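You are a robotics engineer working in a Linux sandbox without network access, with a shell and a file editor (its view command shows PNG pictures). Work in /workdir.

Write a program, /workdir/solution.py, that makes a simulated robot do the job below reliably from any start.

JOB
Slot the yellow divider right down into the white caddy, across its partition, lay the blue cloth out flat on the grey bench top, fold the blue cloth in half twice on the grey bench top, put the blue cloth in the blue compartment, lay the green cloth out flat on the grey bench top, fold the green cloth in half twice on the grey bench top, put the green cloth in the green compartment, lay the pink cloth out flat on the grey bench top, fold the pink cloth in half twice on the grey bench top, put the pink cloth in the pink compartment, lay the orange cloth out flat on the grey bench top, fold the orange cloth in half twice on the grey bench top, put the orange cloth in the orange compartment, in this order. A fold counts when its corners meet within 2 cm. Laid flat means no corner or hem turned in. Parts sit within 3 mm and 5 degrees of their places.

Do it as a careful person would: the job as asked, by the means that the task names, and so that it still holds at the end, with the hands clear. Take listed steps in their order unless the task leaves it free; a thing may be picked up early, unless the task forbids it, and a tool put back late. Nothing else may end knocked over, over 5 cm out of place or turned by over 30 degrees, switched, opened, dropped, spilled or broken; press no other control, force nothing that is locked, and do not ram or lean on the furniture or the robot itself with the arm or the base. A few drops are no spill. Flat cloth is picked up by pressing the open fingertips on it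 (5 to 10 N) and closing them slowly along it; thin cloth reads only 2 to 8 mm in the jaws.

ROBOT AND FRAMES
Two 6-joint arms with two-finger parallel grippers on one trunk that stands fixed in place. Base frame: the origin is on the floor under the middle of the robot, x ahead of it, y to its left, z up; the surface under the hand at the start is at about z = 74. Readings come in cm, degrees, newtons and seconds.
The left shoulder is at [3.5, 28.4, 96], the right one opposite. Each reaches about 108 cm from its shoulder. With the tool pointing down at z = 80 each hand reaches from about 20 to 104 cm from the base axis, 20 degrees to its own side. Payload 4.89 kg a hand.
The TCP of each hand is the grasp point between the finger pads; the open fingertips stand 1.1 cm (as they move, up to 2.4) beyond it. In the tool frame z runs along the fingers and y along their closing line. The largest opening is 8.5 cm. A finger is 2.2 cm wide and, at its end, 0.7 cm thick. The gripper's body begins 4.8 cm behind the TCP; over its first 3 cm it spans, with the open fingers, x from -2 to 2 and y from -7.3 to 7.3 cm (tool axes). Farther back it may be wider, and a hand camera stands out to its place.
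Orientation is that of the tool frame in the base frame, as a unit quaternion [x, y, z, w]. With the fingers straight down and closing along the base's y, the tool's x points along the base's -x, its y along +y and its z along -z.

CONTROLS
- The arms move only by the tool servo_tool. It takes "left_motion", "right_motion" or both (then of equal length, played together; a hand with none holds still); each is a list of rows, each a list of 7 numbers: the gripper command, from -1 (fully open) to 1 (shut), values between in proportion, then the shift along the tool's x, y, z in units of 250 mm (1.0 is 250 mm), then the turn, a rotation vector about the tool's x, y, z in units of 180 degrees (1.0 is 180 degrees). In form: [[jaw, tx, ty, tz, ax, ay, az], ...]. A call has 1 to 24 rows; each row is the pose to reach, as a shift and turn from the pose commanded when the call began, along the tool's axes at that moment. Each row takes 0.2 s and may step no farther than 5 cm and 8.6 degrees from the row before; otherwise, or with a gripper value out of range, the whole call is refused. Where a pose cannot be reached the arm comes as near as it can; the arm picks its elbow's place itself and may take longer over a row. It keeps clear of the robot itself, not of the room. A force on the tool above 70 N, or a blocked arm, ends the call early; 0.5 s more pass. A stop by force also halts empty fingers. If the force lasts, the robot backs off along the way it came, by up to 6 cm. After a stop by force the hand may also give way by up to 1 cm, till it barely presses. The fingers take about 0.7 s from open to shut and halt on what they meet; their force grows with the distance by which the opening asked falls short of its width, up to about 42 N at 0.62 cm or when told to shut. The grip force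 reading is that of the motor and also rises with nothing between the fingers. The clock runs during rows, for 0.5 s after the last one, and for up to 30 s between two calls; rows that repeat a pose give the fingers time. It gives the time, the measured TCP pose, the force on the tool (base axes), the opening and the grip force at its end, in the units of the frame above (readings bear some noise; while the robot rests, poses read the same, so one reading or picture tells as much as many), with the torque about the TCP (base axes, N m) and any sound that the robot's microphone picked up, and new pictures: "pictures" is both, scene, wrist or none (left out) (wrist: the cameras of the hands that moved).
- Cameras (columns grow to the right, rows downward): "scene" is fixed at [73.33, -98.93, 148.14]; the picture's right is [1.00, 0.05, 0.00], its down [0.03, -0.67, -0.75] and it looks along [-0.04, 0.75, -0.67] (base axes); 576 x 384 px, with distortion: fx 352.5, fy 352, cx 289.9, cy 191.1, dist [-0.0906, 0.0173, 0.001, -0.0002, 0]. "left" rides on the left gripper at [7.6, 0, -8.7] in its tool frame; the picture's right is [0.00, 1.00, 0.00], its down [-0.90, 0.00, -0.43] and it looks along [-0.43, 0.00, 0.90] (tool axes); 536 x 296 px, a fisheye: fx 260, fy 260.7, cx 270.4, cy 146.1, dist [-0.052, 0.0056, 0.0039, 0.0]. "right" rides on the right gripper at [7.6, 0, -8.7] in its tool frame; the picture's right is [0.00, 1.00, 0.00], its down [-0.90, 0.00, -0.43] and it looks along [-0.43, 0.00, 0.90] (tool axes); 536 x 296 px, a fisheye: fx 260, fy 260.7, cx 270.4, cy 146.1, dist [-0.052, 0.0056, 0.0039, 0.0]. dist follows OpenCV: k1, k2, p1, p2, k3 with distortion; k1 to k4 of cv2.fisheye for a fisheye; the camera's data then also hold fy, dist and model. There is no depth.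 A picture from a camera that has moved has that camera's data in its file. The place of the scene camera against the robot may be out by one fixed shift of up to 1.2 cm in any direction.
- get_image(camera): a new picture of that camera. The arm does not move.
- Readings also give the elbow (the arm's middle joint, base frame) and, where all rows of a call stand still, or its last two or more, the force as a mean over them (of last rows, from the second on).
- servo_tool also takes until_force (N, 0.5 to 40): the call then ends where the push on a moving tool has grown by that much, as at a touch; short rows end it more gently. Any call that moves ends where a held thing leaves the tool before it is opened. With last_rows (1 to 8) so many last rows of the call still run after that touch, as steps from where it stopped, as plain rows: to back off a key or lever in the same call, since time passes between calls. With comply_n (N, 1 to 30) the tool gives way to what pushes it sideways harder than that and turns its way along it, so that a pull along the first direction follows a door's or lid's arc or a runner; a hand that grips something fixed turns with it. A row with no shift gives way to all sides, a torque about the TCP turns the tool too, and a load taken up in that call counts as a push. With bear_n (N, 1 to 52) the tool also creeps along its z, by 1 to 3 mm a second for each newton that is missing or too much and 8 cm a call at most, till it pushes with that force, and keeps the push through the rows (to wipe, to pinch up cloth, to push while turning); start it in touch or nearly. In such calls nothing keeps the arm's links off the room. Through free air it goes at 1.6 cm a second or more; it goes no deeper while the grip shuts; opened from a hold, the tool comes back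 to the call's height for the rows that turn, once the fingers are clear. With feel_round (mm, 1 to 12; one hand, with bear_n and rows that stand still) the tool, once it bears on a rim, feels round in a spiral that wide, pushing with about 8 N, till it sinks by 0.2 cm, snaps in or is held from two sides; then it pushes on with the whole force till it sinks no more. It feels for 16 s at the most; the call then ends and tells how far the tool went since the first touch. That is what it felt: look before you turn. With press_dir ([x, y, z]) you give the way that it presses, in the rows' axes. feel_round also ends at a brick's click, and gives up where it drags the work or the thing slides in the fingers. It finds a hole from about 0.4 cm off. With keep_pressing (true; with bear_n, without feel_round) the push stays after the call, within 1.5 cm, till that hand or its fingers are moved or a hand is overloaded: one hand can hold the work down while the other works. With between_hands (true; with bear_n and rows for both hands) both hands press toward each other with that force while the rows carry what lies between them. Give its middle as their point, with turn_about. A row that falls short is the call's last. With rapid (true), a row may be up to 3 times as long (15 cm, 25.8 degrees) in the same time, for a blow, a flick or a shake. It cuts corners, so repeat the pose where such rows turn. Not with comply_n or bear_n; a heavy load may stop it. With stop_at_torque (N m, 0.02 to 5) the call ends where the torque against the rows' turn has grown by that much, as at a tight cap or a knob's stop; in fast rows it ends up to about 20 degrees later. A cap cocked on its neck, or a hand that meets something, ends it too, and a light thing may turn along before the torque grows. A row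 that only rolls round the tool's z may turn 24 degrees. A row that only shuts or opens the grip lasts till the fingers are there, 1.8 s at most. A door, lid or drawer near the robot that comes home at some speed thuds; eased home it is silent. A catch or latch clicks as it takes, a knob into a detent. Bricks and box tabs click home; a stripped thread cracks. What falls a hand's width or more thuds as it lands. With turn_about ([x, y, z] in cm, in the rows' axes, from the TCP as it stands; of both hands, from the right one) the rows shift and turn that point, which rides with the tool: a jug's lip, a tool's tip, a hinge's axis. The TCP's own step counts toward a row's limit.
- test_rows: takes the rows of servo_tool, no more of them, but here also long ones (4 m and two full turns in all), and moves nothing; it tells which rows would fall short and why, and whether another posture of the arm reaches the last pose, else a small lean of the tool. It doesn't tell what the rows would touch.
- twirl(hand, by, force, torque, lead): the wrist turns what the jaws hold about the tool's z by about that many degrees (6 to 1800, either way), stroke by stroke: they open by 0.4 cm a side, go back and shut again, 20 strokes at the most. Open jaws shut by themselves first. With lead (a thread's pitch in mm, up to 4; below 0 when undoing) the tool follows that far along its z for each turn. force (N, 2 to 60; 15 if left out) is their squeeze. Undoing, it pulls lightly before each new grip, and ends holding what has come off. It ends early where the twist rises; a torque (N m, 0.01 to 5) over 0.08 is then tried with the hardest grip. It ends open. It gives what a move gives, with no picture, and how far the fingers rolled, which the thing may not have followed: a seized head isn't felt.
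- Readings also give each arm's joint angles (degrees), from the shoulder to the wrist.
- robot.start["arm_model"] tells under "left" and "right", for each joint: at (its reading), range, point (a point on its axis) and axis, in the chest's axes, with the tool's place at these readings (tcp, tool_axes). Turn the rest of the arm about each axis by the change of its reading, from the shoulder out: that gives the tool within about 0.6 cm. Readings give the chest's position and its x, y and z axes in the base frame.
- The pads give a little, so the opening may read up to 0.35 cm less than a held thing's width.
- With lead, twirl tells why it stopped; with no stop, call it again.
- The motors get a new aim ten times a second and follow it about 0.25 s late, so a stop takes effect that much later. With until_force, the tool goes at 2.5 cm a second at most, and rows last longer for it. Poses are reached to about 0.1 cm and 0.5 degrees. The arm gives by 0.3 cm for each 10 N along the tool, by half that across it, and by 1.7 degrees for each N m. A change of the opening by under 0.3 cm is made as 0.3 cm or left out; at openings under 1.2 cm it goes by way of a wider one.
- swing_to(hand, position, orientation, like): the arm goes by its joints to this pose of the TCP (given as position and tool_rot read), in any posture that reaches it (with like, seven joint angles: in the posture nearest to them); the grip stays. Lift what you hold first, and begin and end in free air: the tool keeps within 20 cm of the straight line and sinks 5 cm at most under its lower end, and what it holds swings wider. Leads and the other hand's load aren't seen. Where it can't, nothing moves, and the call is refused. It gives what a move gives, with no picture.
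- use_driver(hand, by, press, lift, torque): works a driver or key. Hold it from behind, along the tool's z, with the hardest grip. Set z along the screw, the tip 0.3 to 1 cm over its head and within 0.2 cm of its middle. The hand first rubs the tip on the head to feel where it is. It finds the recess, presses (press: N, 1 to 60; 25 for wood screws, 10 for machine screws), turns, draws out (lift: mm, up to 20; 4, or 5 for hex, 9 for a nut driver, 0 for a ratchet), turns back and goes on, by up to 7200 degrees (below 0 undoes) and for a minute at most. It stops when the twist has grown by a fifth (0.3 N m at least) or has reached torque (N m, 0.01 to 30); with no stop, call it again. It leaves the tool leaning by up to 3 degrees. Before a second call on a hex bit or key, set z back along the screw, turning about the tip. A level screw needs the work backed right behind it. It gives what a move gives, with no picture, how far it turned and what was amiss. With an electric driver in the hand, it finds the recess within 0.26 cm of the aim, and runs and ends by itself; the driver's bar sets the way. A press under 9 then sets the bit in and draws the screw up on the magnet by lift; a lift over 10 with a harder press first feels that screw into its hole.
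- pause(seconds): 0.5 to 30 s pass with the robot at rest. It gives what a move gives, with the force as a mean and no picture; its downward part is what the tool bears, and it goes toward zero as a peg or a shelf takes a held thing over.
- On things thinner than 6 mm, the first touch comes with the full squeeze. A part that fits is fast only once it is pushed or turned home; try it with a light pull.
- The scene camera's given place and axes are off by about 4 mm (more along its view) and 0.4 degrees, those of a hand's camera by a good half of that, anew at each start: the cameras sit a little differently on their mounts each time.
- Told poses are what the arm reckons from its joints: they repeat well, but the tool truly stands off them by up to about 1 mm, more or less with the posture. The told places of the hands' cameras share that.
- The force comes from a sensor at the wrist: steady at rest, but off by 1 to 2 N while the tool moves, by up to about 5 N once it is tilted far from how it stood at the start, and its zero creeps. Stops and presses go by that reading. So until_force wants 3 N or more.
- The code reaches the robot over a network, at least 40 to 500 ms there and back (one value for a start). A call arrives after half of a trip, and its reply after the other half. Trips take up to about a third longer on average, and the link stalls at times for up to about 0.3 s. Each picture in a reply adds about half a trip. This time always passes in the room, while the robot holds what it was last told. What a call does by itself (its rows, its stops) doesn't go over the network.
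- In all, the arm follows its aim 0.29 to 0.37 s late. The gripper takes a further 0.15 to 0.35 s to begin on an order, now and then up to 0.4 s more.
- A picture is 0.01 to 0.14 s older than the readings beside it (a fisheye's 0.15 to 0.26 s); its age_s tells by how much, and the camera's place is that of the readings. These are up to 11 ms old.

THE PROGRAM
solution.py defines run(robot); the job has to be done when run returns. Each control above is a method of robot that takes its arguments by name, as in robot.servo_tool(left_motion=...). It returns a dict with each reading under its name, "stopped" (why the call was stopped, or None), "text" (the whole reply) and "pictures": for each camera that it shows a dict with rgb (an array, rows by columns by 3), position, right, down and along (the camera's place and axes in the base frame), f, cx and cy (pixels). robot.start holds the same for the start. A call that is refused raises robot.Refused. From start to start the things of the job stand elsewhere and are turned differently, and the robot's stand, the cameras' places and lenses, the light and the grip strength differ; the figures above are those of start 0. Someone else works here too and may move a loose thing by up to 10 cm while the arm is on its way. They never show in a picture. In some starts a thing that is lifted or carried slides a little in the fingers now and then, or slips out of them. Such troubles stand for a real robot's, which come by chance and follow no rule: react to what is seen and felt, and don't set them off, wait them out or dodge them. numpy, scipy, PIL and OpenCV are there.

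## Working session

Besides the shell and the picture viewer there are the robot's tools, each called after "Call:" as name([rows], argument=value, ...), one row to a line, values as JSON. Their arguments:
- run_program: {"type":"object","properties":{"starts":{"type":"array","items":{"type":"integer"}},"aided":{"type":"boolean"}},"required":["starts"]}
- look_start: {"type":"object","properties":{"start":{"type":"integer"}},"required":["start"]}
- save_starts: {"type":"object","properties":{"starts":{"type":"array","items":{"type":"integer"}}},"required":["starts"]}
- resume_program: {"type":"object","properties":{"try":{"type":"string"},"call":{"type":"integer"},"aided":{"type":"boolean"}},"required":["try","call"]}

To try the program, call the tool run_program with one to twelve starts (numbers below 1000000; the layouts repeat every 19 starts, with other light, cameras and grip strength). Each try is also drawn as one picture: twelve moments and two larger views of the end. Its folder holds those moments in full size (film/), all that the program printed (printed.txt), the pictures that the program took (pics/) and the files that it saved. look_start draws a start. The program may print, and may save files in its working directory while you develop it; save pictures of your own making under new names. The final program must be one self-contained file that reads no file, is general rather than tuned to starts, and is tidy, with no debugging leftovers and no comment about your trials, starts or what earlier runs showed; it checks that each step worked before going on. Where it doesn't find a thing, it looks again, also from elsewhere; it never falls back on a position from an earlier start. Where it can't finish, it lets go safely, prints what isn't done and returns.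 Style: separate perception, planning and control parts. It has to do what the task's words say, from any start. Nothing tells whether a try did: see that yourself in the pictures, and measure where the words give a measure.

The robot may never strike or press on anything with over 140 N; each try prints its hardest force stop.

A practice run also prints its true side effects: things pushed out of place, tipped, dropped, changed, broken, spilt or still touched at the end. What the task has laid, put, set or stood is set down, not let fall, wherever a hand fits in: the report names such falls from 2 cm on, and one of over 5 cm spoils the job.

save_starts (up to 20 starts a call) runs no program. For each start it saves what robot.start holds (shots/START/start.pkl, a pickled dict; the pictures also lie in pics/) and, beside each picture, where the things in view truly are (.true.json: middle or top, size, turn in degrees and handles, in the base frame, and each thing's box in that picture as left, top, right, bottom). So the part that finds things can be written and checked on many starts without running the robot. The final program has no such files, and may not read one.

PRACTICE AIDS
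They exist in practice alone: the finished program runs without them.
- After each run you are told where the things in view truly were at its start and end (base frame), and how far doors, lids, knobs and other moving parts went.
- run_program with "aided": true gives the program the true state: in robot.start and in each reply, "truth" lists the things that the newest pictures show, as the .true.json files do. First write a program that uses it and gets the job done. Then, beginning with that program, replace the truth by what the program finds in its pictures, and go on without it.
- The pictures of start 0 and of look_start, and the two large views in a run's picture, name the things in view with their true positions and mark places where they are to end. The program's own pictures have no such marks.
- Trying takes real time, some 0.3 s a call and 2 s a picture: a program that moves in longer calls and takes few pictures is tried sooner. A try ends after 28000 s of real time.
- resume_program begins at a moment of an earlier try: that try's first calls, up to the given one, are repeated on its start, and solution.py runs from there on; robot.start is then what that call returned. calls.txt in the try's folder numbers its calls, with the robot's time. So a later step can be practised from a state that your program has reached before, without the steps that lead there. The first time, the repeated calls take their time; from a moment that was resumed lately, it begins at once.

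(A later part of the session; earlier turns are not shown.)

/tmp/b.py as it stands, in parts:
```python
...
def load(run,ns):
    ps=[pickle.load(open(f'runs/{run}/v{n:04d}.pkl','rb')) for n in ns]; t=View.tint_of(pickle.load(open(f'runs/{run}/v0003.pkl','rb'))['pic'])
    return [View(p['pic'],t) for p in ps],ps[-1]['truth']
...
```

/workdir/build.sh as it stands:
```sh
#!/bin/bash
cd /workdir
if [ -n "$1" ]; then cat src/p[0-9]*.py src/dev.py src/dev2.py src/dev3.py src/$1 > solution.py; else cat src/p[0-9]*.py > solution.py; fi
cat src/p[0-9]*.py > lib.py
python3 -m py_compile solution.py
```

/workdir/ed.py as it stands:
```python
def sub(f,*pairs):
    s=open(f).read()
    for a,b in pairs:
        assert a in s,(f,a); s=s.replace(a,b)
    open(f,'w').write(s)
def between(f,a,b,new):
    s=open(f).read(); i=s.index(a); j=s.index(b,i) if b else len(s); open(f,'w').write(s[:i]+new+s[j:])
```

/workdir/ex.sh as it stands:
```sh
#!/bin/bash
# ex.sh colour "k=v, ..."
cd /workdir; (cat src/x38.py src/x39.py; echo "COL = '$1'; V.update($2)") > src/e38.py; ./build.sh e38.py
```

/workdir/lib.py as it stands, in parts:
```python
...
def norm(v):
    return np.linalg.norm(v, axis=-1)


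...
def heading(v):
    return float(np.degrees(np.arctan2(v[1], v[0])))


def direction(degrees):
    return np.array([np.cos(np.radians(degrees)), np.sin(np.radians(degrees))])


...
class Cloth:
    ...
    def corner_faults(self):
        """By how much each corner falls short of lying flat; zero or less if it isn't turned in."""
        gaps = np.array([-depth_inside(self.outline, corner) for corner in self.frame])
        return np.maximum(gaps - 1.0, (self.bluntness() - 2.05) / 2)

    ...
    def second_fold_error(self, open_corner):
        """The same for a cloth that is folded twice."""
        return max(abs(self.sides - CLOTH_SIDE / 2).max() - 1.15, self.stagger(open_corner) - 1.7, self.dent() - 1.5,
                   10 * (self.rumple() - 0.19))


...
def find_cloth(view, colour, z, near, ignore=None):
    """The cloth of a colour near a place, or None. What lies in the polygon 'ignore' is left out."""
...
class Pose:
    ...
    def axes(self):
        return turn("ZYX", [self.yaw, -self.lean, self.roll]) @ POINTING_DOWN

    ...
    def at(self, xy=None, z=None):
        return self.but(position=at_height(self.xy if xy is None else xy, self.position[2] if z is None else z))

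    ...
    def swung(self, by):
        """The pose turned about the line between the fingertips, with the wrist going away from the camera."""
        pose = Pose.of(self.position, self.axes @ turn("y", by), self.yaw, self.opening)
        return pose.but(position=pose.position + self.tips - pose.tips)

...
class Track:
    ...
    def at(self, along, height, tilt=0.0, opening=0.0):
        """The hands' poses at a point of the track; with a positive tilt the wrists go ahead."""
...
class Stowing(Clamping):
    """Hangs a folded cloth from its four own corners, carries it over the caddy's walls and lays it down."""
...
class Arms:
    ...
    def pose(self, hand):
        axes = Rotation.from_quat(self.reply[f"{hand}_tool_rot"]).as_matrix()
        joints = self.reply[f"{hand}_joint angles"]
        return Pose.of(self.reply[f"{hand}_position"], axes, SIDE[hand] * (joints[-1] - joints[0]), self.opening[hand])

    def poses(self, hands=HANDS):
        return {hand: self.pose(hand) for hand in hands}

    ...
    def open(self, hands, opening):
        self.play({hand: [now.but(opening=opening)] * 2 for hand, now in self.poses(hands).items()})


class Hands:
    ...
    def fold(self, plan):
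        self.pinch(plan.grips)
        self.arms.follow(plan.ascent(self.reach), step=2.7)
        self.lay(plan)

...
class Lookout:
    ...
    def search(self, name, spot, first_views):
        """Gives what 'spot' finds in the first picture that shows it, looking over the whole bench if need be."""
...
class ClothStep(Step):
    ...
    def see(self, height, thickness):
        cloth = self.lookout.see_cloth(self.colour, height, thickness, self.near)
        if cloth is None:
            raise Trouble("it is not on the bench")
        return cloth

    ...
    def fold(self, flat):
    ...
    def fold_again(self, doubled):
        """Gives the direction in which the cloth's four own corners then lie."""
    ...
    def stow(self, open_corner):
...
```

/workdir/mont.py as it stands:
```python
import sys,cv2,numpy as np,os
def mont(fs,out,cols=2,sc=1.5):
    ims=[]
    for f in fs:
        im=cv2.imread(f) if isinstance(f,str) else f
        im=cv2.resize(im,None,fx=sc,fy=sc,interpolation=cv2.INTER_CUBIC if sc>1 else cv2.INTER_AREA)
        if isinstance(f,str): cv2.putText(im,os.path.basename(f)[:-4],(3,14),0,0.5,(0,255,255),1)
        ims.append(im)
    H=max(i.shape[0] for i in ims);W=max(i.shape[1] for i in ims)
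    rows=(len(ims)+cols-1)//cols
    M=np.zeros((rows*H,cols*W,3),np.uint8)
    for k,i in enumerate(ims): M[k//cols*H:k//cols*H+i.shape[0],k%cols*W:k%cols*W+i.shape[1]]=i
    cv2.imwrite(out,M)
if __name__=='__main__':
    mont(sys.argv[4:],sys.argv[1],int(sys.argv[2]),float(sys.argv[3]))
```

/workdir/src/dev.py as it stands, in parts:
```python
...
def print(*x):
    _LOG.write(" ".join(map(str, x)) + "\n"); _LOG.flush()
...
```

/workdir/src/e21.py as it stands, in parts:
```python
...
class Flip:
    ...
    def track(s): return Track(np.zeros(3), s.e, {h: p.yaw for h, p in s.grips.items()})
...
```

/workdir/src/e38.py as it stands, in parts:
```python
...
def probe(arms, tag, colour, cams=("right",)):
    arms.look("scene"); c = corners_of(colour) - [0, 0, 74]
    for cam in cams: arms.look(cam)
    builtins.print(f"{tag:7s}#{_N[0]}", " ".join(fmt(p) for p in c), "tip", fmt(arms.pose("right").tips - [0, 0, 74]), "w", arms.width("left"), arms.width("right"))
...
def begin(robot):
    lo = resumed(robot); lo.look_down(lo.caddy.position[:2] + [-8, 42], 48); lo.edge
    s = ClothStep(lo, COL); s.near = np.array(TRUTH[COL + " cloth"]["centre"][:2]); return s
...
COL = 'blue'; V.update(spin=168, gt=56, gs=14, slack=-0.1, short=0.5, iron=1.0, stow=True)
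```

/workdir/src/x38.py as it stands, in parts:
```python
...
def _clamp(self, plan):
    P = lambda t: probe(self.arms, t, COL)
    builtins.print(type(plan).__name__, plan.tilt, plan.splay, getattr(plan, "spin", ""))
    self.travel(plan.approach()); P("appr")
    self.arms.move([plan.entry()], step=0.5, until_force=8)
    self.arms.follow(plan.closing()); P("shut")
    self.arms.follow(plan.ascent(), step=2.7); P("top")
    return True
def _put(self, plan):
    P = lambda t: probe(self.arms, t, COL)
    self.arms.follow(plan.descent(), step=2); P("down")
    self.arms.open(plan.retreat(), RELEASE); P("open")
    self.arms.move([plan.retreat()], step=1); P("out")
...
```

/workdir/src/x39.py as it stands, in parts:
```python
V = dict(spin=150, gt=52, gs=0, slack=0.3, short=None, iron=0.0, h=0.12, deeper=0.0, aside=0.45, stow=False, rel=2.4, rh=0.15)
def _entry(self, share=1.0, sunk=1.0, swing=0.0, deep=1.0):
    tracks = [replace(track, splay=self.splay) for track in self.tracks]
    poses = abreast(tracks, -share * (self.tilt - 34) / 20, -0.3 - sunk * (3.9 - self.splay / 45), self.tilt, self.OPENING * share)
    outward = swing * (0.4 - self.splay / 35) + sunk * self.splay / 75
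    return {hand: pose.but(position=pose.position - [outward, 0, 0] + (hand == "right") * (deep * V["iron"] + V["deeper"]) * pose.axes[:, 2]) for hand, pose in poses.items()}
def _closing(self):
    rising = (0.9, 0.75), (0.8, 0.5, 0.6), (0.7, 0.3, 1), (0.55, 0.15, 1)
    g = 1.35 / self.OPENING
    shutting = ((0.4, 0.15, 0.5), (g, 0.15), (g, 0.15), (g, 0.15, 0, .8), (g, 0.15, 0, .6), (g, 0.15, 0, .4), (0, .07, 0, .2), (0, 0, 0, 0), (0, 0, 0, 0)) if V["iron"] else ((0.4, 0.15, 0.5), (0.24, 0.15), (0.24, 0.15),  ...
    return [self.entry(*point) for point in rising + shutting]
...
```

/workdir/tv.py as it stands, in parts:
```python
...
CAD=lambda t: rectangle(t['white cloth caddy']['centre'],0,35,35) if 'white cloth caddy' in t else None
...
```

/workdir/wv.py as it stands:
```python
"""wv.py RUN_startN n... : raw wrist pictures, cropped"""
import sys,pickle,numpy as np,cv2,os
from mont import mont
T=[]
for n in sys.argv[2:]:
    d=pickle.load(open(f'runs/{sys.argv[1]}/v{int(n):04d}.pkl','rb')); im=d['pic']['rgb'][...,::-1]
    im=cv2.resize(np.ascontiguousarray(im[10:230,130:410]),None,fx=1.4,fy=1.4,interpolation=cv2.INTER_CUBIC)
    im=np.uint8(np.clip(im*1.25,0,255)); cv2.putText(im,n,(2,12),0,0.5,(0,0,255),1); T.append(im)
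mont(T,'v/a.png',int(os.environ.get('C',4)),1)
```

View /workdir/v/a.png

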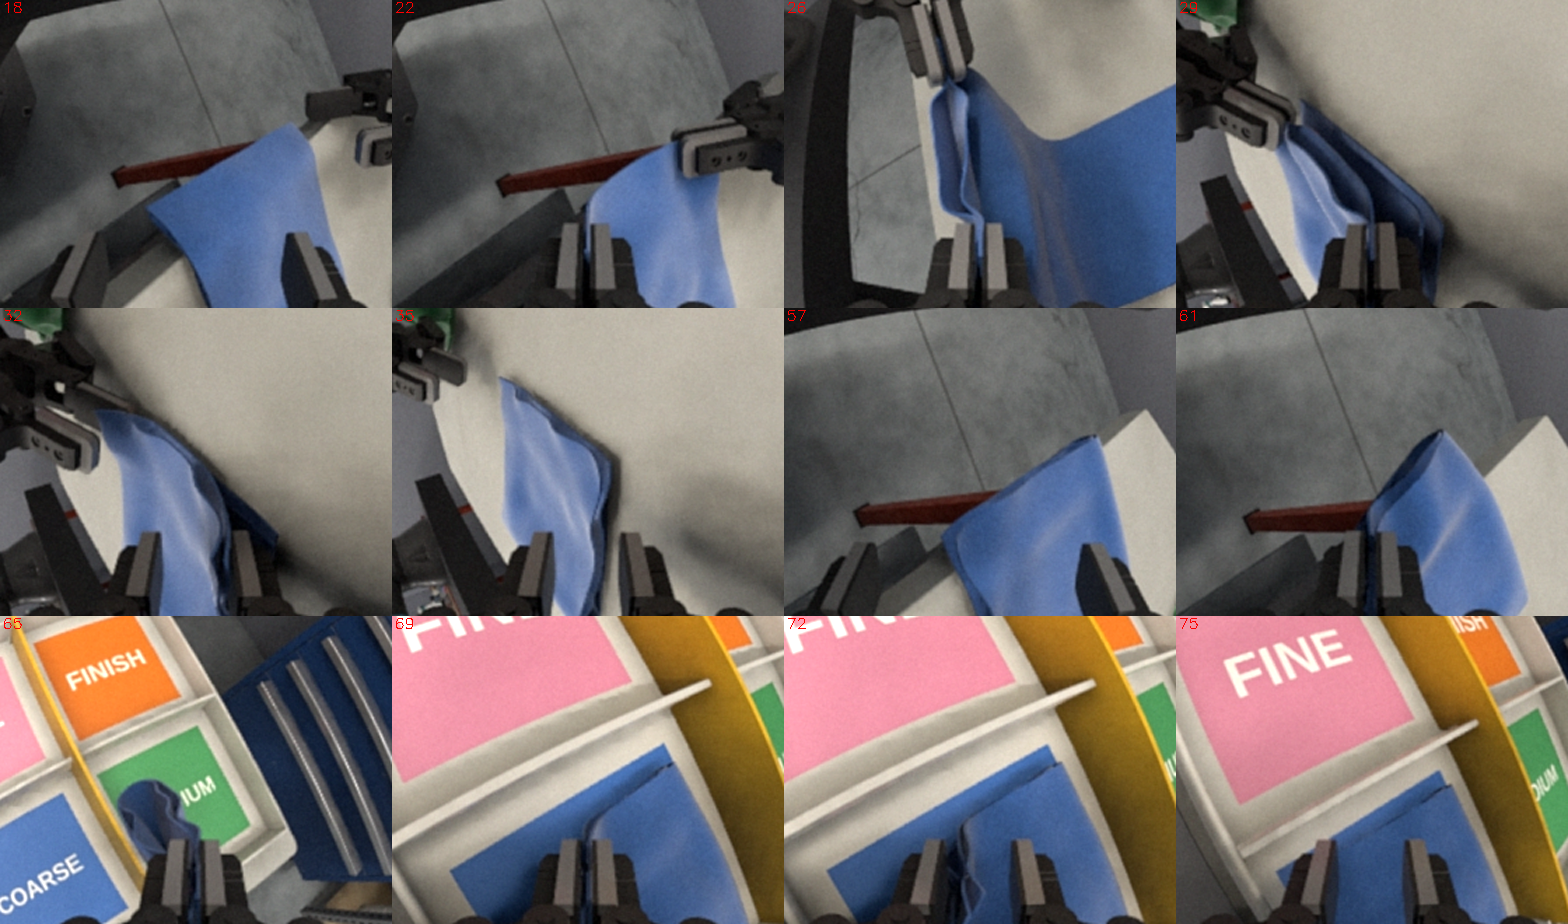

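```bash
cd /workdir; cat > /tmp/a4.py <<'E'
import pickle,glob,sys
for f in sorted(glob.glob(f'runs/{sys.argv[1]}/v*.pkl'))[14:]:
    d=pickle.load(open(f,'rb')); t=d['truth']['white cloth caddy']; print(f[-8:-4],t['centre'],end='; ')
E
python3 /tmp/a4.py 056_start288; echo; grep "t=" runs/056_start288/log.txt | tail -22 | cut -c1-200; tail -2 runs/056_start288/calls.txt;  grep -n get_image runs/056_start288/calls.txt | tail -16 | tr '\n' ' '
```

```text
0032 [49.0, -42.1, 76.0]; 0034 [49.0, -42.1, 76.0]; 0035 [49.0, -42.1, 76.0]; 0038 [49.0, -42.1, 76.0]; 0047 [49.0, -42.1, 76.0]; 0052 [49.0, -42.1, 76.0]; 0056 [49.0, -42.1, 76.0]; 0057 [49.0, -42.1, 76.0]; 0060 [49.0, -42.1, 76.0]; 0061 [49.0, -42.1, 76.0]; 0064 [49.0, -42.1, 76.0]; 0065 [49.0, -42.1, 76.0]; 0066 [49.0, -42.1, 76.0]; 0068 [49.0, -42.1, 76.0]; 0069 [49.0, -42.1, 76.0]; 0071 [49.2, -41.5, 76.0]; 0072 [49.2, -41.5, 76.0]; 0074 [49.2, -41.5, 76.0]; 0075 [49.2, -41.5, 76.0]; 0077 [49.2, -41.5, 76.0]; 
  #27 81s t=258.5 fold_again>_put>follow | l [50.62, 5.1, 77.45] F[-1.0, -6.5, 0.8] w0.24 g32.0 | r [49.22, -6.88, 77.4] F[3.1, 8.2, 2.2] w0.29 g31.4
  #30 89s t=261.9 fold_again>_put>open | l [50.57, 4.91, 77.4] F[-0.26, 0.03, 1.3] w2.44 g0.0 | r [49.23, -6.7, 77.39] F[2.49, 1.32, 2.17] w2.35 g0.2
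  #33 95s t=264.0 fold_again>_put | l [51.52, 9.82, 78.89] F[-0.5, -0.1, 0.7] w2.44 g0.1 | r [49.49, -11.63, 78.59] F[2.6, 1.2, 2.2] w2.35 g0.0
  #36 97s t=266.5 see_cloth>look_down>look_from | l [49.16, 26.47, 91.94] F[-0.2, 0.4, 0.3] w4.95 g0.1 | r [46.92, -9.25, 87.04] F[1.5, 0.6, 1.7] w4.95 g0.0
  #37 99s t=269.7 see_cloth>look_down>look_from>arrive | l [46.12, 49.97, 104.02] F[0.0, 0.0, -0.1] w8.51 g0.1 | r [42.11, -4.63, 93.61] F[0.6, 0.2, 0.7] w8.51 g0.0
  #42 105s t=276.4 slide>slide>travel>follow | r [44.21, -1.21, 85.14] F[-0.1, 0.0, 0.2] w6.6 g0.2
  #43 107s t=279.1 slide>slide>travel>follow | r [44.74, -0.34, 76.42] F[-0.2, 0.1, 0.6] w5.92 g0.1
  #44 120s t=284.7 slide_out>slide>slide>follow | r [35.72, 9.93, 76.26] F[1.2, -1.5, 5.6] w5.92 g1.3
  #45 124s t=286.5 slide_out>slide>slide>follow | r [32.17, 14.01, 76.25] F[1.4, -1.5, 5.6] w5.92 g1.3
  #46 127s t=289.3 see_cloth>look_down>look_from | r [37.17, 13.93, 101.46] F[-0.19, -0.4, 0.54] w8.51 g0.1
  #49 131s t=292.8 slide>slide>travel>follow | r [31.66, 13.81, 76.37] F[0.2, 0.2, 1.1] w6.01 g0.0
  #50 135s t=294.7 slide_out>slide>slide>follow | r [32.05, 13.95, 76.24] F[-1.4, 0.0, 4.3] w6.01 g1.2
  #51 138s t=297.5 see_cloth>look_down>look_from | r [37.17, 14.06, 101.48] F[-0.02, -0.42, 0.53] w8.51 g0.0
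  #55 141s t=301.6 take_at_edge>_clamp>travel>follow | r [26.92, 6.09, 77.37] F[2.1, 1.2, 2.8] w7.13 g0.0
  #58 145s t=305.1 stow>take_at_edge>_clamp | r [26.0, 10.51, 73.95] F[2.4, 1.0, 2.5] w7.13 g0.0
  #59 153s t=308.6 stow>take_at_edge>_clamp>follow | r [26.48, 8.34, 76.08] F[2.1, 2.1, 4.9] w0.4 g31.2
  #62 172s t=314.6 stow>take_at_edge>_clamp>follow | r [35.7, -17.67, 99.03] F[1.0, -0.7, -2.1] w0.35 g31.9
  #63 181s t=317.2 stow>take_at_edge>_clamp>follow | r [39.18, -38.41, 99.08] F[-0.2, -1.1, -2.6] w0.35 g31.5
  #67 194s t=321.4 stow>_put>follow | r [44.56, -29.79, 78.69] F[-0.1, -0.5, -2.4] w0.35 g31.6
  #70 199s t=323.3 stow>_put>open | r [44.56, -29.79, 78.95] F[-0.88, -2.01, 3.29] w2.31 g0.1
  #73 205s t=325.5 stow>_put | r [46.52, -26.75, 82.65] F[-0.3, -1.5, -3.0] w2.35 g0.1
  #76 208s t=329.6 stow>look_down>look_from | r [37.97, -29.09, 93.58] F[-0.55, -0.24, -0.61] w8.51 g0.0
160 329.6 s servo_tool
161 329.7 s get_image
131:131 289.4 s get_image 136:136 297.6 s get_image 140:140 301.8 s get_image 141:141 301.9 s get_image 144:144 308.7 s get_image 145:145 309.0 s get_image 148:148 317.3 s get_image 149:149 317.4 s get_image 150:150 317.5 s get_image 152:152 321.4 s get_image 153:153 321.6 s get_image 155:155 323.4 s get_image 156:156 323.5 s get_image 158:158 325.6 s get_image 159:159 325.7 s get_image 161:161 329.7 s get_image 
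```

```bash
cd /workdir; cat >> src/x39.py <<'E'
Stowing.on = lambda self, track, *point: {hand: pose.swung(V.get("skew", self.SKEW + self.splay / 3)) for hand, pose in track.at(*point).items()}
E
./ex.sh blue "spin=168, gt=56, gs=14, slack=0.15, short=0.5, iron=1.0, stow=True, skew=20"; cat > /tmp/a5.py <<'E'
import pickle,glob,sys
for d in sorted(glob.glob('runs/05[12]*')):
  last=None; print(d,end=' ')
  for f in sorted(glob.glob(f'{d}/v*.pkl')):
    x=pickle.load(open(f,'rb')); t=x['truth']['white cloth caddy']['centre'][:2]
    if last is None or abs(t[0]-last[0])+abs(t[1]-last[1])>0.15: print(f[-8:-4],t,end='; '); last=t
  print()
E
python3 /tmp/a5.py
```

```text
runs/051_start249 0001 [59.0, -42.0]; 
runs/051_start250 0001 [49.0, -42.0]; 0222 [49.1, -41.7]; 0402 [49.1, -41.9]; 
runs/051_start253 0001 [64.0, -32.0]; 0028 [64.1, -31.9]; 
runs/051_start254 0001 [69.0, -42.0]; 0030 [69.3, -41.9]; 0058 [69.4, -42.0]; 
runs/051_start260 0001 [69.0, -37.0]; 
runs/051_start264 0001 [54.0, -47.0]; 
runs/052_start249 0001 [59.0, -42.0]; 0028 [59.2, -42.0]; 
runs/052_start269 0001 [49.0, -42.0]; 0028 [49.2, -41.9]; 0120 [49.3, -41.7]; 0221 [49.1, -42.0]; 0383 [48.9, -42.3]; 0521 [48.8, -42.2]; 0621 [48.7, -42.8]; 
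runs/052_start275 0001 [54.0, -37.0]; 0028 [54.1, -36.9]; 0305 [54.2, -36.8]; 
runs/052_start280 0001 [69.0, -37.0]; 0028 [69.1, -36.8]; 
runs/052_start283 0001 [54.0, -47.0]; 0028 [54.1, -47.1]; 0124 [54.2, -46.9]; 
runs/052_start284 0001 [69.0, -52.0]; 0028 [69.1, -51.9]; 
```

Call:
resume_program(try="053_start288", call=84, aided=true)

```text
start 288: the program ran to its end; ended at 336 s after 79 calls; force stops 0; side effects: none; picture: runs/057_start288/film.png
truly, at the start (base frame, cm): yellow divider middle [49.0, -21.0, 77.2], turned -90.0 degrees; blue cloth middle [39.7, 20.2, 75.8], its own corners [[44.8, 21.9, 74.1], [37.1, 24.3, 74.1], [30.1, 11.2, 74.3], [50.0, 14.9, 74.1]], 36% lying open; grey bench top top [55.0, -12.7, 74.0], turned -90.0 degrees; blue compartment top [40.6, -33.6, 74.4], turned -90.0 degrees; green cloth middle [60.5, 28.4, 75.6], its own corners [[64.4, 20.8, 74.1], [68.2, 32.6, 75.7], [51.0, 37.6, 74.1], [49.9, 19.9, 76.7]], 46% lying open; green compartment top [40.6, -50.4, 74.4], turned -90.0 degrees; pink cloth middle [67.0, 11.4, 75.5], its own corners [[63.3, 19.5, 74.1], [63.6, 12.1, 74.1], [72.3, -0.1, 74.1], [75.3, 4.7, 74.8]], 24% lying open; pink compartment top [57.4, -33.6, 74.4], turned -90.0 degrees; orange cloth middle [71.2, -12.5, 75.5], its own corners [[69.2, -3.4, 74.1], [75.4, -11.4, 74.1], [76.0, -22.7, 74.5], [59.4, -9.6, 74.1]], 38% lying open; orange compartment top [57.4, -50.4, 74.4], turned -90.0 degrees; white cloth caddy middle [49.0, -42.0, 76.0], turned -90.0 degrees; divider stand middle [49.0, -21.0, 75.1], turned -90.0 degrees
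truly, at the end (base frame, cm): yellow divider middle [49.1, -42.1, 77.0], turned -90.0 degrees; blue cloth middle [38.5, -35.2, 76.2], its own corners [[46.7, -26.3, 74.9], [37.4, -33.0, 74.5], [38.5, -34.6, 74.7], [47.7, -27.6, 74.5]], 29% lying open; grey bench top top [55.0, -12.7, 74.0], turned -90.0 degrees; blue compartment top [40.7, -33.6, 74.4], turned -90.0 degrees; green cloth middle [60.5, 28.3, 75.6], its own corners [[64.4, 20.8, 74.1], [68.2, 32.6, 75.7], [50.9, 37.7, 74.1], [49.8, 19.0, 75.9]], 49% lying open; green compartment top [40.6, -50.4, 74.4], turned -90.0 degrees; pink cloth middle [67.1, 11.4, 75.4], its own corners [[63.3, 19.5, 74.1], [63.6, 12.1, 74.1], [72.3, -0.1, 74.1], [75.3, 4.6, 74.7]], 24% lying open; pink compartment top [57.5, -33.8, 74.4], turned -90.0 degrees; orange cloth middle [71.2, -12.5, 75.5], its own corners [[69.2, -3.4, 74.1], [75.4, -11.4, 74.1], [76.0, -22.7, 74.5], [59.5, -9.6, 74.1]], 38% lying open; orange compartment top [57.4, -50.6, 74.4], turned -90.0 degrees; divider stand middle [49.0, -21.2, 75.1], turned -90.0 degrees; white cloth caddy middle [49.0, -42.1, 76.0], turned -90.0 degrees
Flipping 48 22 168
appr   #23 [25.5 -5.9 -0.5] [50.6 -5.9 1.1] [51.0 -6.2 0.6] [25.8 -6.0 -0.6] tip [26.6 -7.0 2.1] w 6.12 6.12
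shut   #27 [25.6 -5.5 2.2] [49.6 -5.0 1.1] [50.0 -5.3 0.5] [26.0 -5.7 2.1] tip [26.0 -3.9 0.5] w 0.24 0.24
top    #31 [38.5 -5.2 14.1] [49.9 -4.9 1.1] [50.4 -5.2 0.5] [38.4 -5.4 14.1] tip [37.8 -3.8 12.5] w 0.24 0.24
down   #34 [50.5 -5.9 3.2] [49.9 -4.9 1.1] [50.4 -5.2 0.5] [50.4 -6.0 3.4] tip [49.5 -4.2 2.1] w 0.24 0.24
open   #37 [50.8 -7.1 2.7] [50.0 -5.2 0.4] [50.4 -5.2 0.3] [50.6 -6.8 3.0] tip [49.5 -4.3 2.2] w 2.44 2.44
out    #40 [51.9 -7.5 0.1] [50.1 -5.2 0.3] [50.4 -5.2 0.2] [51.5 -7.2 0.4] tip [50.0 -8.6 3.5] w 2.44 2.44
F2 #43 E1.46 st0.4 r0.07 MAX 2.92
Stowing 48 22 
appr   #59 [25.7 -4.6 -0.8] [27.8 -2.7 0.3] [27.7 -3.1 0.2] [25.8 -4.1 -0.1] tip [26.6 -5.3 2.5] w 8.5 7.13
shut   #63 [26.5 -4.7 2.4] [28.1 -4.1 0.6] [28.3 -4.4 0.3] [26.0 -4.9 3.0] tip [26.1 -2.3 0.5] w 8.5 0.24
top    #67 [39.7 -37.5 26.0] [39.4 -34.0 2.4] [40.3 -35.5 2.6] [40.7 -38.0 26.5] tip [40.0 -39.3 23.4] w 8.5 0.24
down   #71 [45.7 -29.0 5.5] [37.4 -33.0 0.5] [38.5 -34.6 0.8] [46.7 -29.5 6.0] tip [45.9 -31.0 3.0] w 8.5 0.24
open   #74 [46.2 -28.3 4.9] [37.4 -33.0 0.5] [38.5 -34.6 0.7] [47.4 -29.3 5.0] tip [45.9 -31.0 3.1] w 8.5 2.44
out    #77 [46.7 -26.3 0.9] [37.4 -33.0 0.5] [38.5 -34.6 0.7] [47.7 -27.6 0.5] tip [48.0 -28.0 7.3] w 8.5 2.44
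ST #79 E3.06 MAX 11.67
```

```bash
cd /workdir; grep -E "clamp|_put" runs/057_start288/log.txt | grep "t=" | grep -oP '#\d+|F\[.*?\]' | tr '\n' ' '
```

```text
#20 F[-0.5, 0.2, 1.5] F[2.1, 1.0, 2.4] #21 F[0.1, 0.0, 1.2] F[2.2, 1.2, 2.4] #24 F[-0.2, 0.0, 1.3] F[1.8, 0.4, 2.3] #25 F[0.0, -4.2, 1.3] F[2.0, 5.7, 2.0] #28 F[-0.8, -3.3, 0.5] F[2.1, 4.5, 1.8] #29 F[-0.6, -2.1, 0.5] F[2.3, 3.7, 1.9] #32 F[-0.7, -1.4, 1.2] F[2.8, 2.8, 2.3] #35 F[-0.38, -0.11, 1.3] F[2.34, 1.33, 2.15] #38 F[-0.5, -0.3, 1.1] F[2.5, 1.7, 2.1] #57 F[2.4, 1.3, 2.4] #60 F[2.2, 1.2, 2.3] #61 F[1.7, 1.5, 3.1] #64 F[0.4, -0.3, -1.1] #65 F[-0.1, -0.8, -2.0] #69 F[0.1, -0.7, -1.9] #72 F[-0.04, -0.93, -1.89] #75 F[0.0, -1.3, -2.5] 
```

```bash
cd /workdir; cat > t45.py <<'E'
"""fold 2: skew of the hands' goal line against the mirror image of their start line, and the lateral error"""
import sys,glob,re,pickle,numpy as np
from lib import *
from tv import load,CAD
R=[]
for run in sys.argv[1:]:
  for f in sorted(glob.glob(f"runs/{run}*/log.txt")):
    d=f[:-7]; ov=None; start=goal=None; tag=''
    for l in open(f):
        p=l.split()
        if l.startswith("PLAN") and "clamp" in l: tag=l.split("clamp")[1].split()[0]; start=None
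        m=re.findall(r"\| [lr] (\[.*?\])",l)
        if len(m)==2 and re.search(r"clamp>follow",l) and start is None: start=np.array([eval(x) for x in m])
        if len(m)==2 and re.search(r"(put_down|_put)>follow",l): goal=np.array([eval(x) for x in m])
        if not l.startswith("SEE"): continue
        th=float(p[3])
        if th==0.3: ov=(int(p[1]),p[2])
        if th==0.7 and ov and start is not None:
            x=load(d+f"v{ov[0]:04d}.pkl"); T=x['truth'][ov[1]+' cloth']; cl=find_cloth(x['view'],ov[1],74.25,T['centre'],CAD(x['truth'])); fr=cl.frame
            c0=np.array(T['own_corners']); c=np.array(pickle.load(open(d+f"v{int(p[1]):04d}.pkl","rb"))['truth'][ov[1]+' cloth']['own_corners'])
            fl=c0[:,0]<c0[:,0].mean(); a1,a2=heading(fr[3]-fr[0]),heading(fr[2]-fr[1]); ax=(a1+a2)/2
            e=c[fl,:2].mean(0)-c[~fl,:2].mean(0); lo,la=e@direction(ax),e@direction(ax-90)
            sk=heading(goal[0]-goal[1])-90+heading(start[0]-start[1])-90-2*ax
            dy=(goal.mean(0)-start.mean(0))[:2]@direction(ax-90); mv=c[~fl,:2].mean(0)-c0[~fl,:2].mean(0)
            if norm(e)<3.5: print(d[5:8],d[14:-1]+ov[1][0],tag.ljust(5),f"ax {a1:5.1f} {a2:5.1f} true {heading(c0[~fl].mean(0)-c0[fl].mean(0)):5.1f} skew {sk:5.1f} dy {dy:5.2f} | lat {la:5.2f} long {lo:5.2f} moved {mv[0]:5.2f} {mv[1]:5.2f}"); R.append((sk,dy,la,lo))
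            ov=None
R=np.array(R); print(np.corrcoef(R.T).round(2)); A=np.c_[R[:,:2],np.ones(len(R))]; k=np.linalg.lstsq(A,R[:,2],rcond=None)[0]; print(k,R[:,2].std(),(R[:,2]-A@k).std())
E
python3 t45.py 050 051 052 054 055 056 057; python3 wv.py 057_start288 23 27 31 34 37 40
```

```text
050 209b 60/0  ax   0.2   0.2 true   0.5 skew  -1.3 dy  0.61 | lat  0.45 long  0.05 moved  0.30 -0.10
050 212b 48/30 ax   1.8  -2.6 true   1.7 skew   1.2 dy  0.32 | lat  0.56 long -1.20 moved  0.15  0.30
050 216b 60/0  ax  -0.7  -0.6 true   0.3 skew   0.2 dy  0.43 | lat  0.19 long  0.45 moved  0.30 -2.65
050 218b 52/15 ax  -0.3   0.0 true   0.3 skew  -2.3 dy  0.44 | lat  0.80 long  0.40 moved  0.40 -0.60
050 222b 60/0  ax   0.1   0.1 true   1.5 skew  -1.9 dy  0.53 | lat  0.45 long  0.05 moved  0.25 -0.60
050 227b 60/0  ax  -0.5  -0.0 true   0.3 skew   1.4 dy  0.49 | lat  0.10 long  0.70 moved  0.35 -0.45
051 249b 60/0  ax  -0.3   0.1 true   0.6 skew  -0.3 dy  0.47 | lat  0.65 long  0.05 moved  0.30 -0.15
051 250b 48/22 ax  -0.9  -0.8 true   0.0 skew  -1.6 dy  0.48 | lat  0.64 long  0.51 moved  1.05 -0.25
051 250b 48/22 ax  -1.0  -1.0 true  -1.0 skew  -0.6 dy  0.52 | lat  0.25 long -0.20 moved  0.20 -0.05
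051 250g 48/22 ax  -1.0  -0.9 true  -1.1 skew   0.4 dy  0.52 | lat -0.05 long -0.00 moved  0.10 -0.25
051 250p 48/22 ax   0.1  -0.4 true  -0.6 skew   1.2 dy  0.48 | lat  0.40 long -0.80 moved  0.25 -0.10
051 250p 48/22 ax  -0.8  -0.4 true  -0.7 skew  -0.4 dy  0.59 | lat  0.74 long  0.51 moved  0.30 -0.25
051 253b 60/0  ax  -0.8  -0.4 true   1.9 skew  -0.0 dy  0.22 | lat  0.80 long  0.16 moved  1.55  1.30
051 253g 60/0  ax  -0.7  -0.9 true  -0.1 skew  -0.2 dy  0.34 | lat  0.29 long  0.55 moved  0.35 -0.35
051 253p 60/0  ax  -0.4  -0.6 true  -0.3 skew  -0.2 dy  0.37 | lat  0.35 long  0.20 moved  0.25 -2.60
051 253o 60/0  ax  -0.7  -0.6 true   0.3 skew  -0.4 dy  0.34 | lat  0.78 long  1.36 moved  0.95 -0.65
051 253o 60/0  ax  -0.0   0.0 true   0.2 skew  -0.1 dy  0.32 | lat -0.05 long  0.75 moved  0.90 -0.30
051 254b 60/0  ax  -0.7  -0.3 true  -1.0 skew   0.5 dy  0.45 | lat  0.19 long  0.55 moved  0.20 -0.05
051 254g 60/0  ax   0.2   0.2 true   0.6 skew   1.6 dy  0.55 | lat  0.85 long -0.00 moved  0.65  0.20
051 260b 60/0  ax  -0.6  -0.5 true   0.3 skew  -0.2 dy  0.40 | lat  0.65 long  0.11 moved  0.20 -2.25
051 260g 60/0  ax  -0.5  -0.2 true  -0.6 skew  -1.5 dy  0.35 | lat  0.10 long -0.35 moved  0.35  0.10
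051 260p 60/0  ax  -1.1  -1.3 true  -0.9 skew   2.1 dy  0.34 | lat  0.30 long -0.09 moved  0.40 -0.30
051 260o 60/0  ax  -0.5  -0.6 true  -0.1 skew   2.3 dy  0.43 | lat  0.35 long  0.05 moved  0.40  0.55
051 264b 52/15 ax  -0.2  -0.3 true   0.8 skew  -0.0 dy  0.49 | lat  0.95 long  0.95 moved  0.80 -0.90
051 264b 52/15 ax  -1.1  -0.6 true  -1.3 skew  -2.0 dy  0.43 | lat  0.16 long -0.50 moved  1.00  0.00
051 264g 52/15 ax  -0.3  -0.4 true   0.2 skew  -0.0 dy  0.50 | lat  0.80 long -0.54 moved  0.85 -0.25
051 264g 52/15 ax  -0.9  -0.8 true  -0.6 skew  -0.8 dy  0.47 | lat  0.73 long  1.01 moved  1.25 -0.50
052 249b 60/0  ax  -0.1   0.2 true   0.6 skew  -0.4 dy  0.47 | lat  0.40 long  0.20 moved  0.50  0.30
052 249g 60/0  ax  -0.9  -0.9 true  -2.2 skew  -1.6 dy  0.46 | lat -0.29 long -0.50 moved  0.00 -0.15
052 249p 60/0  ax  -0.3  -0.7 true  -0.2 skew  -0.9 dy  0.49 | lat  0.65 long -0.14 moved  0.75 -0.25
052 249p 60/0  ax   0.0   0.7 true   0.1 skew   0.2 dy  0.44 | lat  0.10 long  0.20 moved  0.45  0.00
052 249o 60/0  ax  -0.7  -0.4 true  -1.0 skew  -1.7 dy  0.46 | lat  0.20 long -0.15 moved  0.30 -0.35
052 269b 48/22 ax  -0.5  -0.5 true   0.3 skew  -0.0 dy -0.17 | lat -0.06 long  0.90 moved  0.40 -0.45
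052 269g 48/22 ax  -0.5  -0.4 true   0.3 skew   1.3 dy -0.10 | lat  0.21 long -0.70 moved  0.90  0.45
052 269g 48/22 ax  -1.0  -0.5 true  -0.8 skew   0.3 dy -0.20 | lat -0.83 long -1.36 moved  0.30 -0.20
052 269p 48/22 ax  -0.8  -0.4 true   2.5 skew   3.9 dy -0.22 | lat  0.80 long -0.19 moved  1.10  1.85
052 269o 48/22 ax  -0.9  -0.6 true   0.1 skew   0.4 dy -0.07 | lat  0.54 long  1.01 moved  0.20 -0.65
052 269o 48/22 ax  -0.2  -0.1 true   0.0 skew   0.8 dy -0.14 | lat -0.35 long  0.20 moved  0.70 -0.15
052 275b 52/15 ax  -0.1   0.0 true  -0.5 skew  -1.5 dy  0.10 | lat -1.30 long  0.80 moved -0.05  0.25
052 275b 52/15 ax  -1.0  -0.7 true  -1.7 skew  -1.5 dy  0.17 | lat  0.20 long -0.05 moved  0.40  0.20
052 275g 52/15 ax  -0.8  -0.5 true  -1.2 skew  -1.5 dy  0.18 | lat  0.05 long  0.35 moved  1.05  0.15
052 275p 52/15 ax  -1.1   0.9 true   3.1 skew   5.3 dy  0.09 | lat  0.95 long -0.55 moved  1.45  1.55
052 280b 60/0  ax   0.0   0.2 true   0.5 skew  -2.4 dy  0.53 | lat  0.20 long  0.25 moved  0.15 -0.25
052 280g 60/0  ax   0.2   0.6 true   1.3 skew  -0.8 dy  0.59 | lat  0.20 long  0.30 moved  0.85 -1.95
052 280g 60/0  ax  -0.4   0.3 true  -0.7 skew  -3.7 dy  0.56 | lat -0.10 long -0.05 moved  0.20 -3.20
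052 280p 60/0  ax   0.0   0.1 true  -0.1 skew  -1.5 dy  0.57 | lat  0.60 long  0.10 moved  1.05  1.15
052 280o 60/0  ax  -0.0  -0.1 true  -1.0 skew  -1.2 dy  0.63 | lat  0.45 long  0.25 moved  1.80  2.60
052 283b 52/15 ax  -0.5  -0.1 true   0.6 skew  -2.5 dy  0.02 | lat -0.05 long  0.25 moved  0.85  0.20
052 284b 60/0  ax  -0.2   0.3 true   0.6 skew  -0.2 dy  0.39 | lat  0.45 long  0.55 moved  0.15 -0.60
052 284g 60/0  ax  -1.1   0.1 true  -0.6 skew  -1.8 dy  0.46 | lat  0.25 long  0.50 moved  0.20  0.10
052 284p 60/0  ax  -0.9  -0.6 true  -1.0 skew   0.4 dy  0.51 | lat  0.04 long  0.85 moved  0.25 -0.05
052 284o 60/0  ax  -0.5  -0.2 true  -0.6 skew  -0.6 dy  0.48 | lat  0.30 long  0.30 moved  0.40  0.05
054 288b 48/30 ax  -5.1  -4.8 true  -4.6 skew  -0.6 dy  0.07 | lat  0.01 long -0.10 moved  0.45  0.00
055 288b 48/22 ax  -0.6  -0.2 true   0.3 skew  -0.4 dy -0.08 | lat  0.10 long  0.60 moved  0.15 -0.05
056 288b 48/22 ax  -3.1  -2.8 true  -2.5 skew  -0.3 dy  0.05 | lat  0.27 long  0.51 moved -0.10 -0.15
057 288b 48/22 ax  -0.9  -0.6 true  -0.2 skew  -3.2 dy  0.03 | lat  2.13 long  1.48 moved -0.55  0.85
[[ 1.   -0.27  0.08 -0.25]
 [-0.27  1.    0.19  0.02]
 [ 0.08  0.19  1.    0.22]
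 [-0.25  0.02  0.22  1.  ]]
[0.04464843 0.46661128 0.19090999] 0.47485238492244003 0.4612232822740164
```

View /workdir/v/a.png

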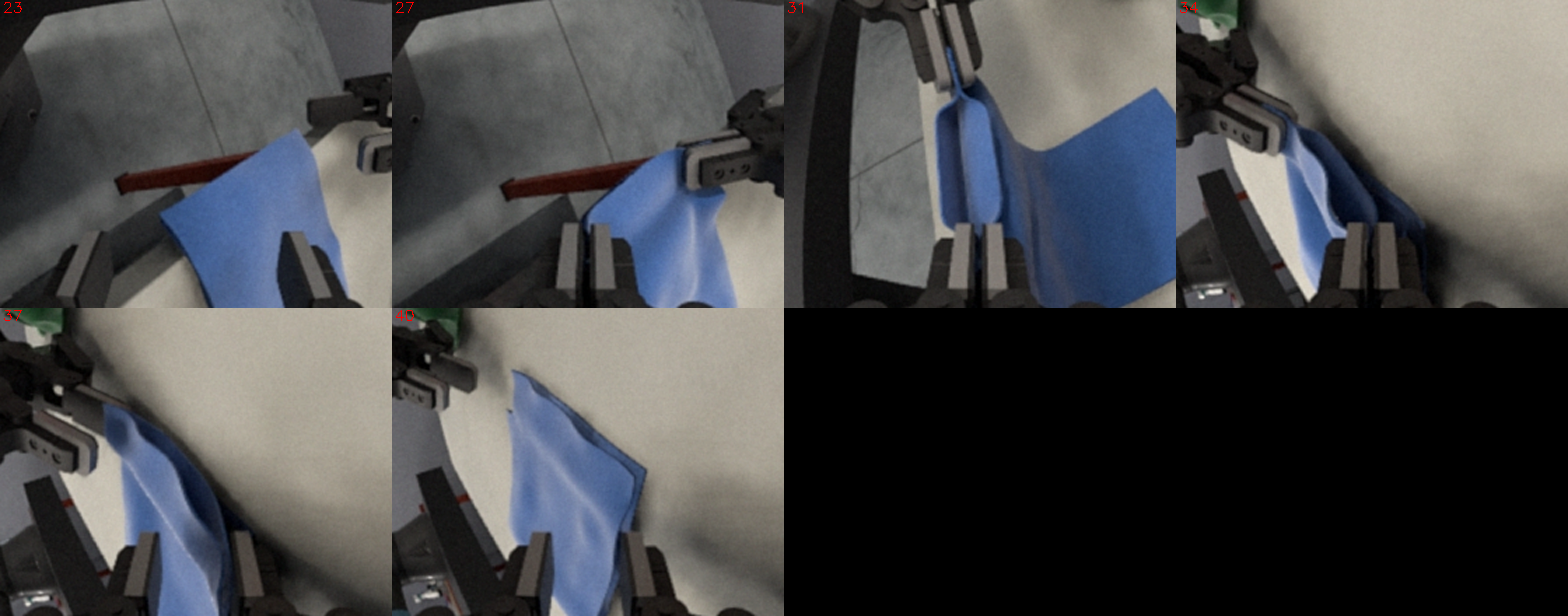

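```bash
cd /workdir; python3 - <<'E'
from ed import sub
sub('src/x39.py',('* pose.axes[:, 2]) for hand, pose in poses.items()}\ndef _closing','* np.array([0, 1.0, 0])) for hand, pose in poses.items()}\ndef _closing'),
('(g, 0.15, 0, .8), (g, 0.15, 0, .6), (g, 0.15, 0, .4), (0, .07, 0, .2), (0, 0, 0, 0), (0, 0, 0, 0))','(g, 0.15, 0, .67), (g, 0.15, 0, .33), (g, 0.15, 0, 0), (0, 0, 0, 0), (0, 0, 0, 0))'))
sub('src/x38.py',('; P("top")',''),('; P("open")',''))
E
./ex.sh blue "spin=168, gt=56, gs=10, slack=0.2, short=0.5, iron=0.8, stow=True, skew=20"
```

```text
(no output)
```

Call:
resume_program(try="053_start288", call=84, aided=true)

```text
start 288: the program ran to its end; ended at 327 s after 69 calls; force stops 0; side effects: none; picture: runs/058_start288/film.png
truly, at the start (base frame, cm): yellow divider middle [49.0, -21.0, 77.2], turned -90.0 degrees; blue cloth middle [39.7, 20.2, 75.8], its own corners [[44.8, 21.9, 74.1], [37.1, 24.3, 74.1], [30.1, 11.2, 74.3], [50.0, 14.9, 74.1]], 36% lying open; grey bench top top [55.0, -12.7, 74.0], turned -90.0 degrees; blue compartment top [40.6, -33.6, 74.4], turned -90.0 degrees; green cloth middle [60.5, 28.4, 75.6], its own corners [[64.4, 20.8, 74.1], [68.2, 32.6, 75.7], [51.0, 37.6, 74.1], [49.9, 19.9, 76.7]], 46% lying open; green compartment top [40.6, -50.4, 74.4], turned -90.0 degrees; pink cloth middle [67.0, 11.4, 75.5], its own corners [[63.3, 19.5, 74.1], [63.6, 12.1, 74.1], [72.3, -0.1, 74.1], [75.3, 4.7, 74.8]], 24% lying open; pink compartment top [57.4, -33.6, 74.4], turned -90.0 degrees; orange cloth middle [71.2, -12.5, 75.5], its own corners [[69.2, -3.4, 74.1], [75.4, -11.4, 74.1], [76.0, -22.7, 74.5], [59.4, -9.6, 74.1]], 38% lying open; orange compartment top [57.4, -50.4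, 74.4], turned -90.0 degrees; white cloth caddy middle [49.0, -42.0, 76.0], turned -90.0 degrees; divider stand middle [49.0, -21.0, 75.1], turned -90.0 degrees
truly, at the end (base frame, cm): yellow divider middle [49.1, -42.1, 77.0], turned -90.0 degrees; blue cloth middle [40.2, -32.9, 75.2], its own corners [[45.9, -26.4, 74.8], [45.5, -26.7, 74.7], [45.2, -26.5, 74.5], [46.2, -27.3, 75.1]], 25% lying open; grey bench top top [55.0, -12.7, 74.0], turned -90.0 degrees; blue compartment top [40.7, -33.6, 74.4], turned -90.0 degrees; green cloth middle [60.5, 28.3, 75.6], its own corners [[64.4, 20.8, 74.1], [68.2, 32.6, 75.7], [50.9, 37.7, 74.1], [49.8, 19.0, 75.9]], 49% lying open; green compartment top [40.6, -50.4, 74.4], turned -90.0 degrees; pink cloth middle [67.1, 11.4, 75.4], its own corners [[63.3, 19.5, 74.1], [63.6, 12.1, 74.1], [72.3, -0.1, 74.1], [75.3, 4.6, 74.7]], 24% lying open; pink compartment top [57.5, -33.8, 74.4], turned -90.0 degrees; orange cloth middle [71.2, -12.5, 75.5], its own corners [[69.2, -3.4, 74.1], [75.4, -11.4, 74.1], [76.0, -22.7, 74.5], [59.5, -9.6, 74.1]], 38% lying open; orange compartment top [57.4, -50.6, 74.4], turned -90.0 degrees; divider stand middle [49.0, -21.2, 75.1], turned -90.0 degrees; white cloth caddy middle [49.0, -42.1, 76.0], turned -90.0 degrees
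Flipping 48 22 168
appr   #18 [25.3 -6.3 -0.7] [50.6 -6.2 1.1] [51.1 -6.6 0.6] [25.7 -6.3 -0.7] tip [26.7 -7.2 2.2] w 6.2 6.07
shut   #22 [25.3 -5.3 2.1] [50.3 -6.3 1.1] [50.8 -6.7 0.6] [25.8 -5.4 1.8] tip [26.1 -4.2 0.7] w 0.29 0.29
down   #27 [50.8 -5.7 2.9] [50.4 -6.3 1.1] [50.9 -6.6 0.6] [50.7 -5.6 3.0] tip [49.7 -4.5 2.1] w 0.24 0.24
out    #31 [51.6 -6.7 0.5] [50.5 -6.5 0.5] [50.9 -6.7 0.4] [51.4 -6.5 0.7] tip [50.1 -8.9 3.5] w 2.44 2.35
F2 #34 E0.05 st1.7 r0.07 MAX 1.12
Stowing 48 22 
appr   #53 [26.1 5.6 0.3] [26.3 6.8 0.3] [26.2 6.4 0.1] [26.3 5.8 0.6] tip [26.7 5.3 2.5] w 8.5 7.19
shut   #57 [27.0 5.1 3.1] [26.9 6.4 2.0] [27.0 6.2 2.0] [27.1 5.3 3.1] tip [26.2 8.3 0.7] w 8.5 0.4
down   #63 [44.8 -28.8 6.1] [44.8 -29.7 4.8] [44.6 -29.5 4.8] [45.2 -29.2 6.0] tip [45.4 -31.4 3.0] w 8.5 0.4
out    #67 [45.9 -26.4 0.8] [45.5 -26.7 0.7] [45.2 -26.5 0.5] [46.2 -27.3 1.1] tip [47.3 -28.3 7.3] w 8.5 2.4
ST #69 E-1.04 MAX 1.28
```

```bash
cd /workdir; grep -E "clamp|_put" runs/058_start288/log.txt | grep "t=" | grep -oP '#\d+|F\[.*?\]' | tr '\n' ' '
```

```text
#15 F[-0.5, 0.0, 1.1] F[2.0, 0.4, 2.9] #16 F[0.2, -0.1, 0.9] F[2.1, 0.9, 2.3] #19 F[-0.2, 0.5, 1.3] F[2.2, 0.7, 2.6] #20 F[-0.5, -4.5, 4.3] F[1.6, 5.3, 7.2] #23 F[-0.1, -1.0, 0.9] F[2.2, 2.4, 1.6] #24 F[-0.7, -0.7, 0.6] F[2.1, 1.7, 2.0] #25 F[0.0, -0.2, 1.0] F[2.0, 1.2, 2.3] #28 F[-0.25, 0.01, 1.36] F[1.96, 0.84, 2.32] #29 F[-0.4, 0.0, 1.3] F[2.2, 1.5, 2.2] #51 F[2.0, 1.2, 2.2] #54 F[1.9, 1.1, 2.2] #55 F[2.2, 2.3, 8.0] #58 F[1.1, -0.3, -1.1] #59 F[-0.3, -0.3, -2.1] #61 F[-0.2, -1.0, -1.6] #64 F[-0.26, -0.95, -1.53] #65 F[-0.3, -0.8, -2.4] 
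```

```bash
cd /workdir
cat >> src/x39.py <<'E'
def run(robot):
    s = begin(robot)
    if V.get("flat"):
        c = s.see(48, 0.15); probe(s.arms, "flat", COL); builtins.print(c.corner_faults().round(2)); c = s.fold(c); probe(s.arms, "F1", COL)
    else: c = s.see(42, 0.4)
    w = s.fold_again(c)
    if V["stow"]: s.stow(w)
    else: s.see(30, 0.7).second_fold_error(w)
E
./ex.sh green "flat=True, spin=168, gt=56, gs=10, slack=0.2, short=0.15, iron=0.8, stow=True, skew=25"
```

```text
(no output)
```

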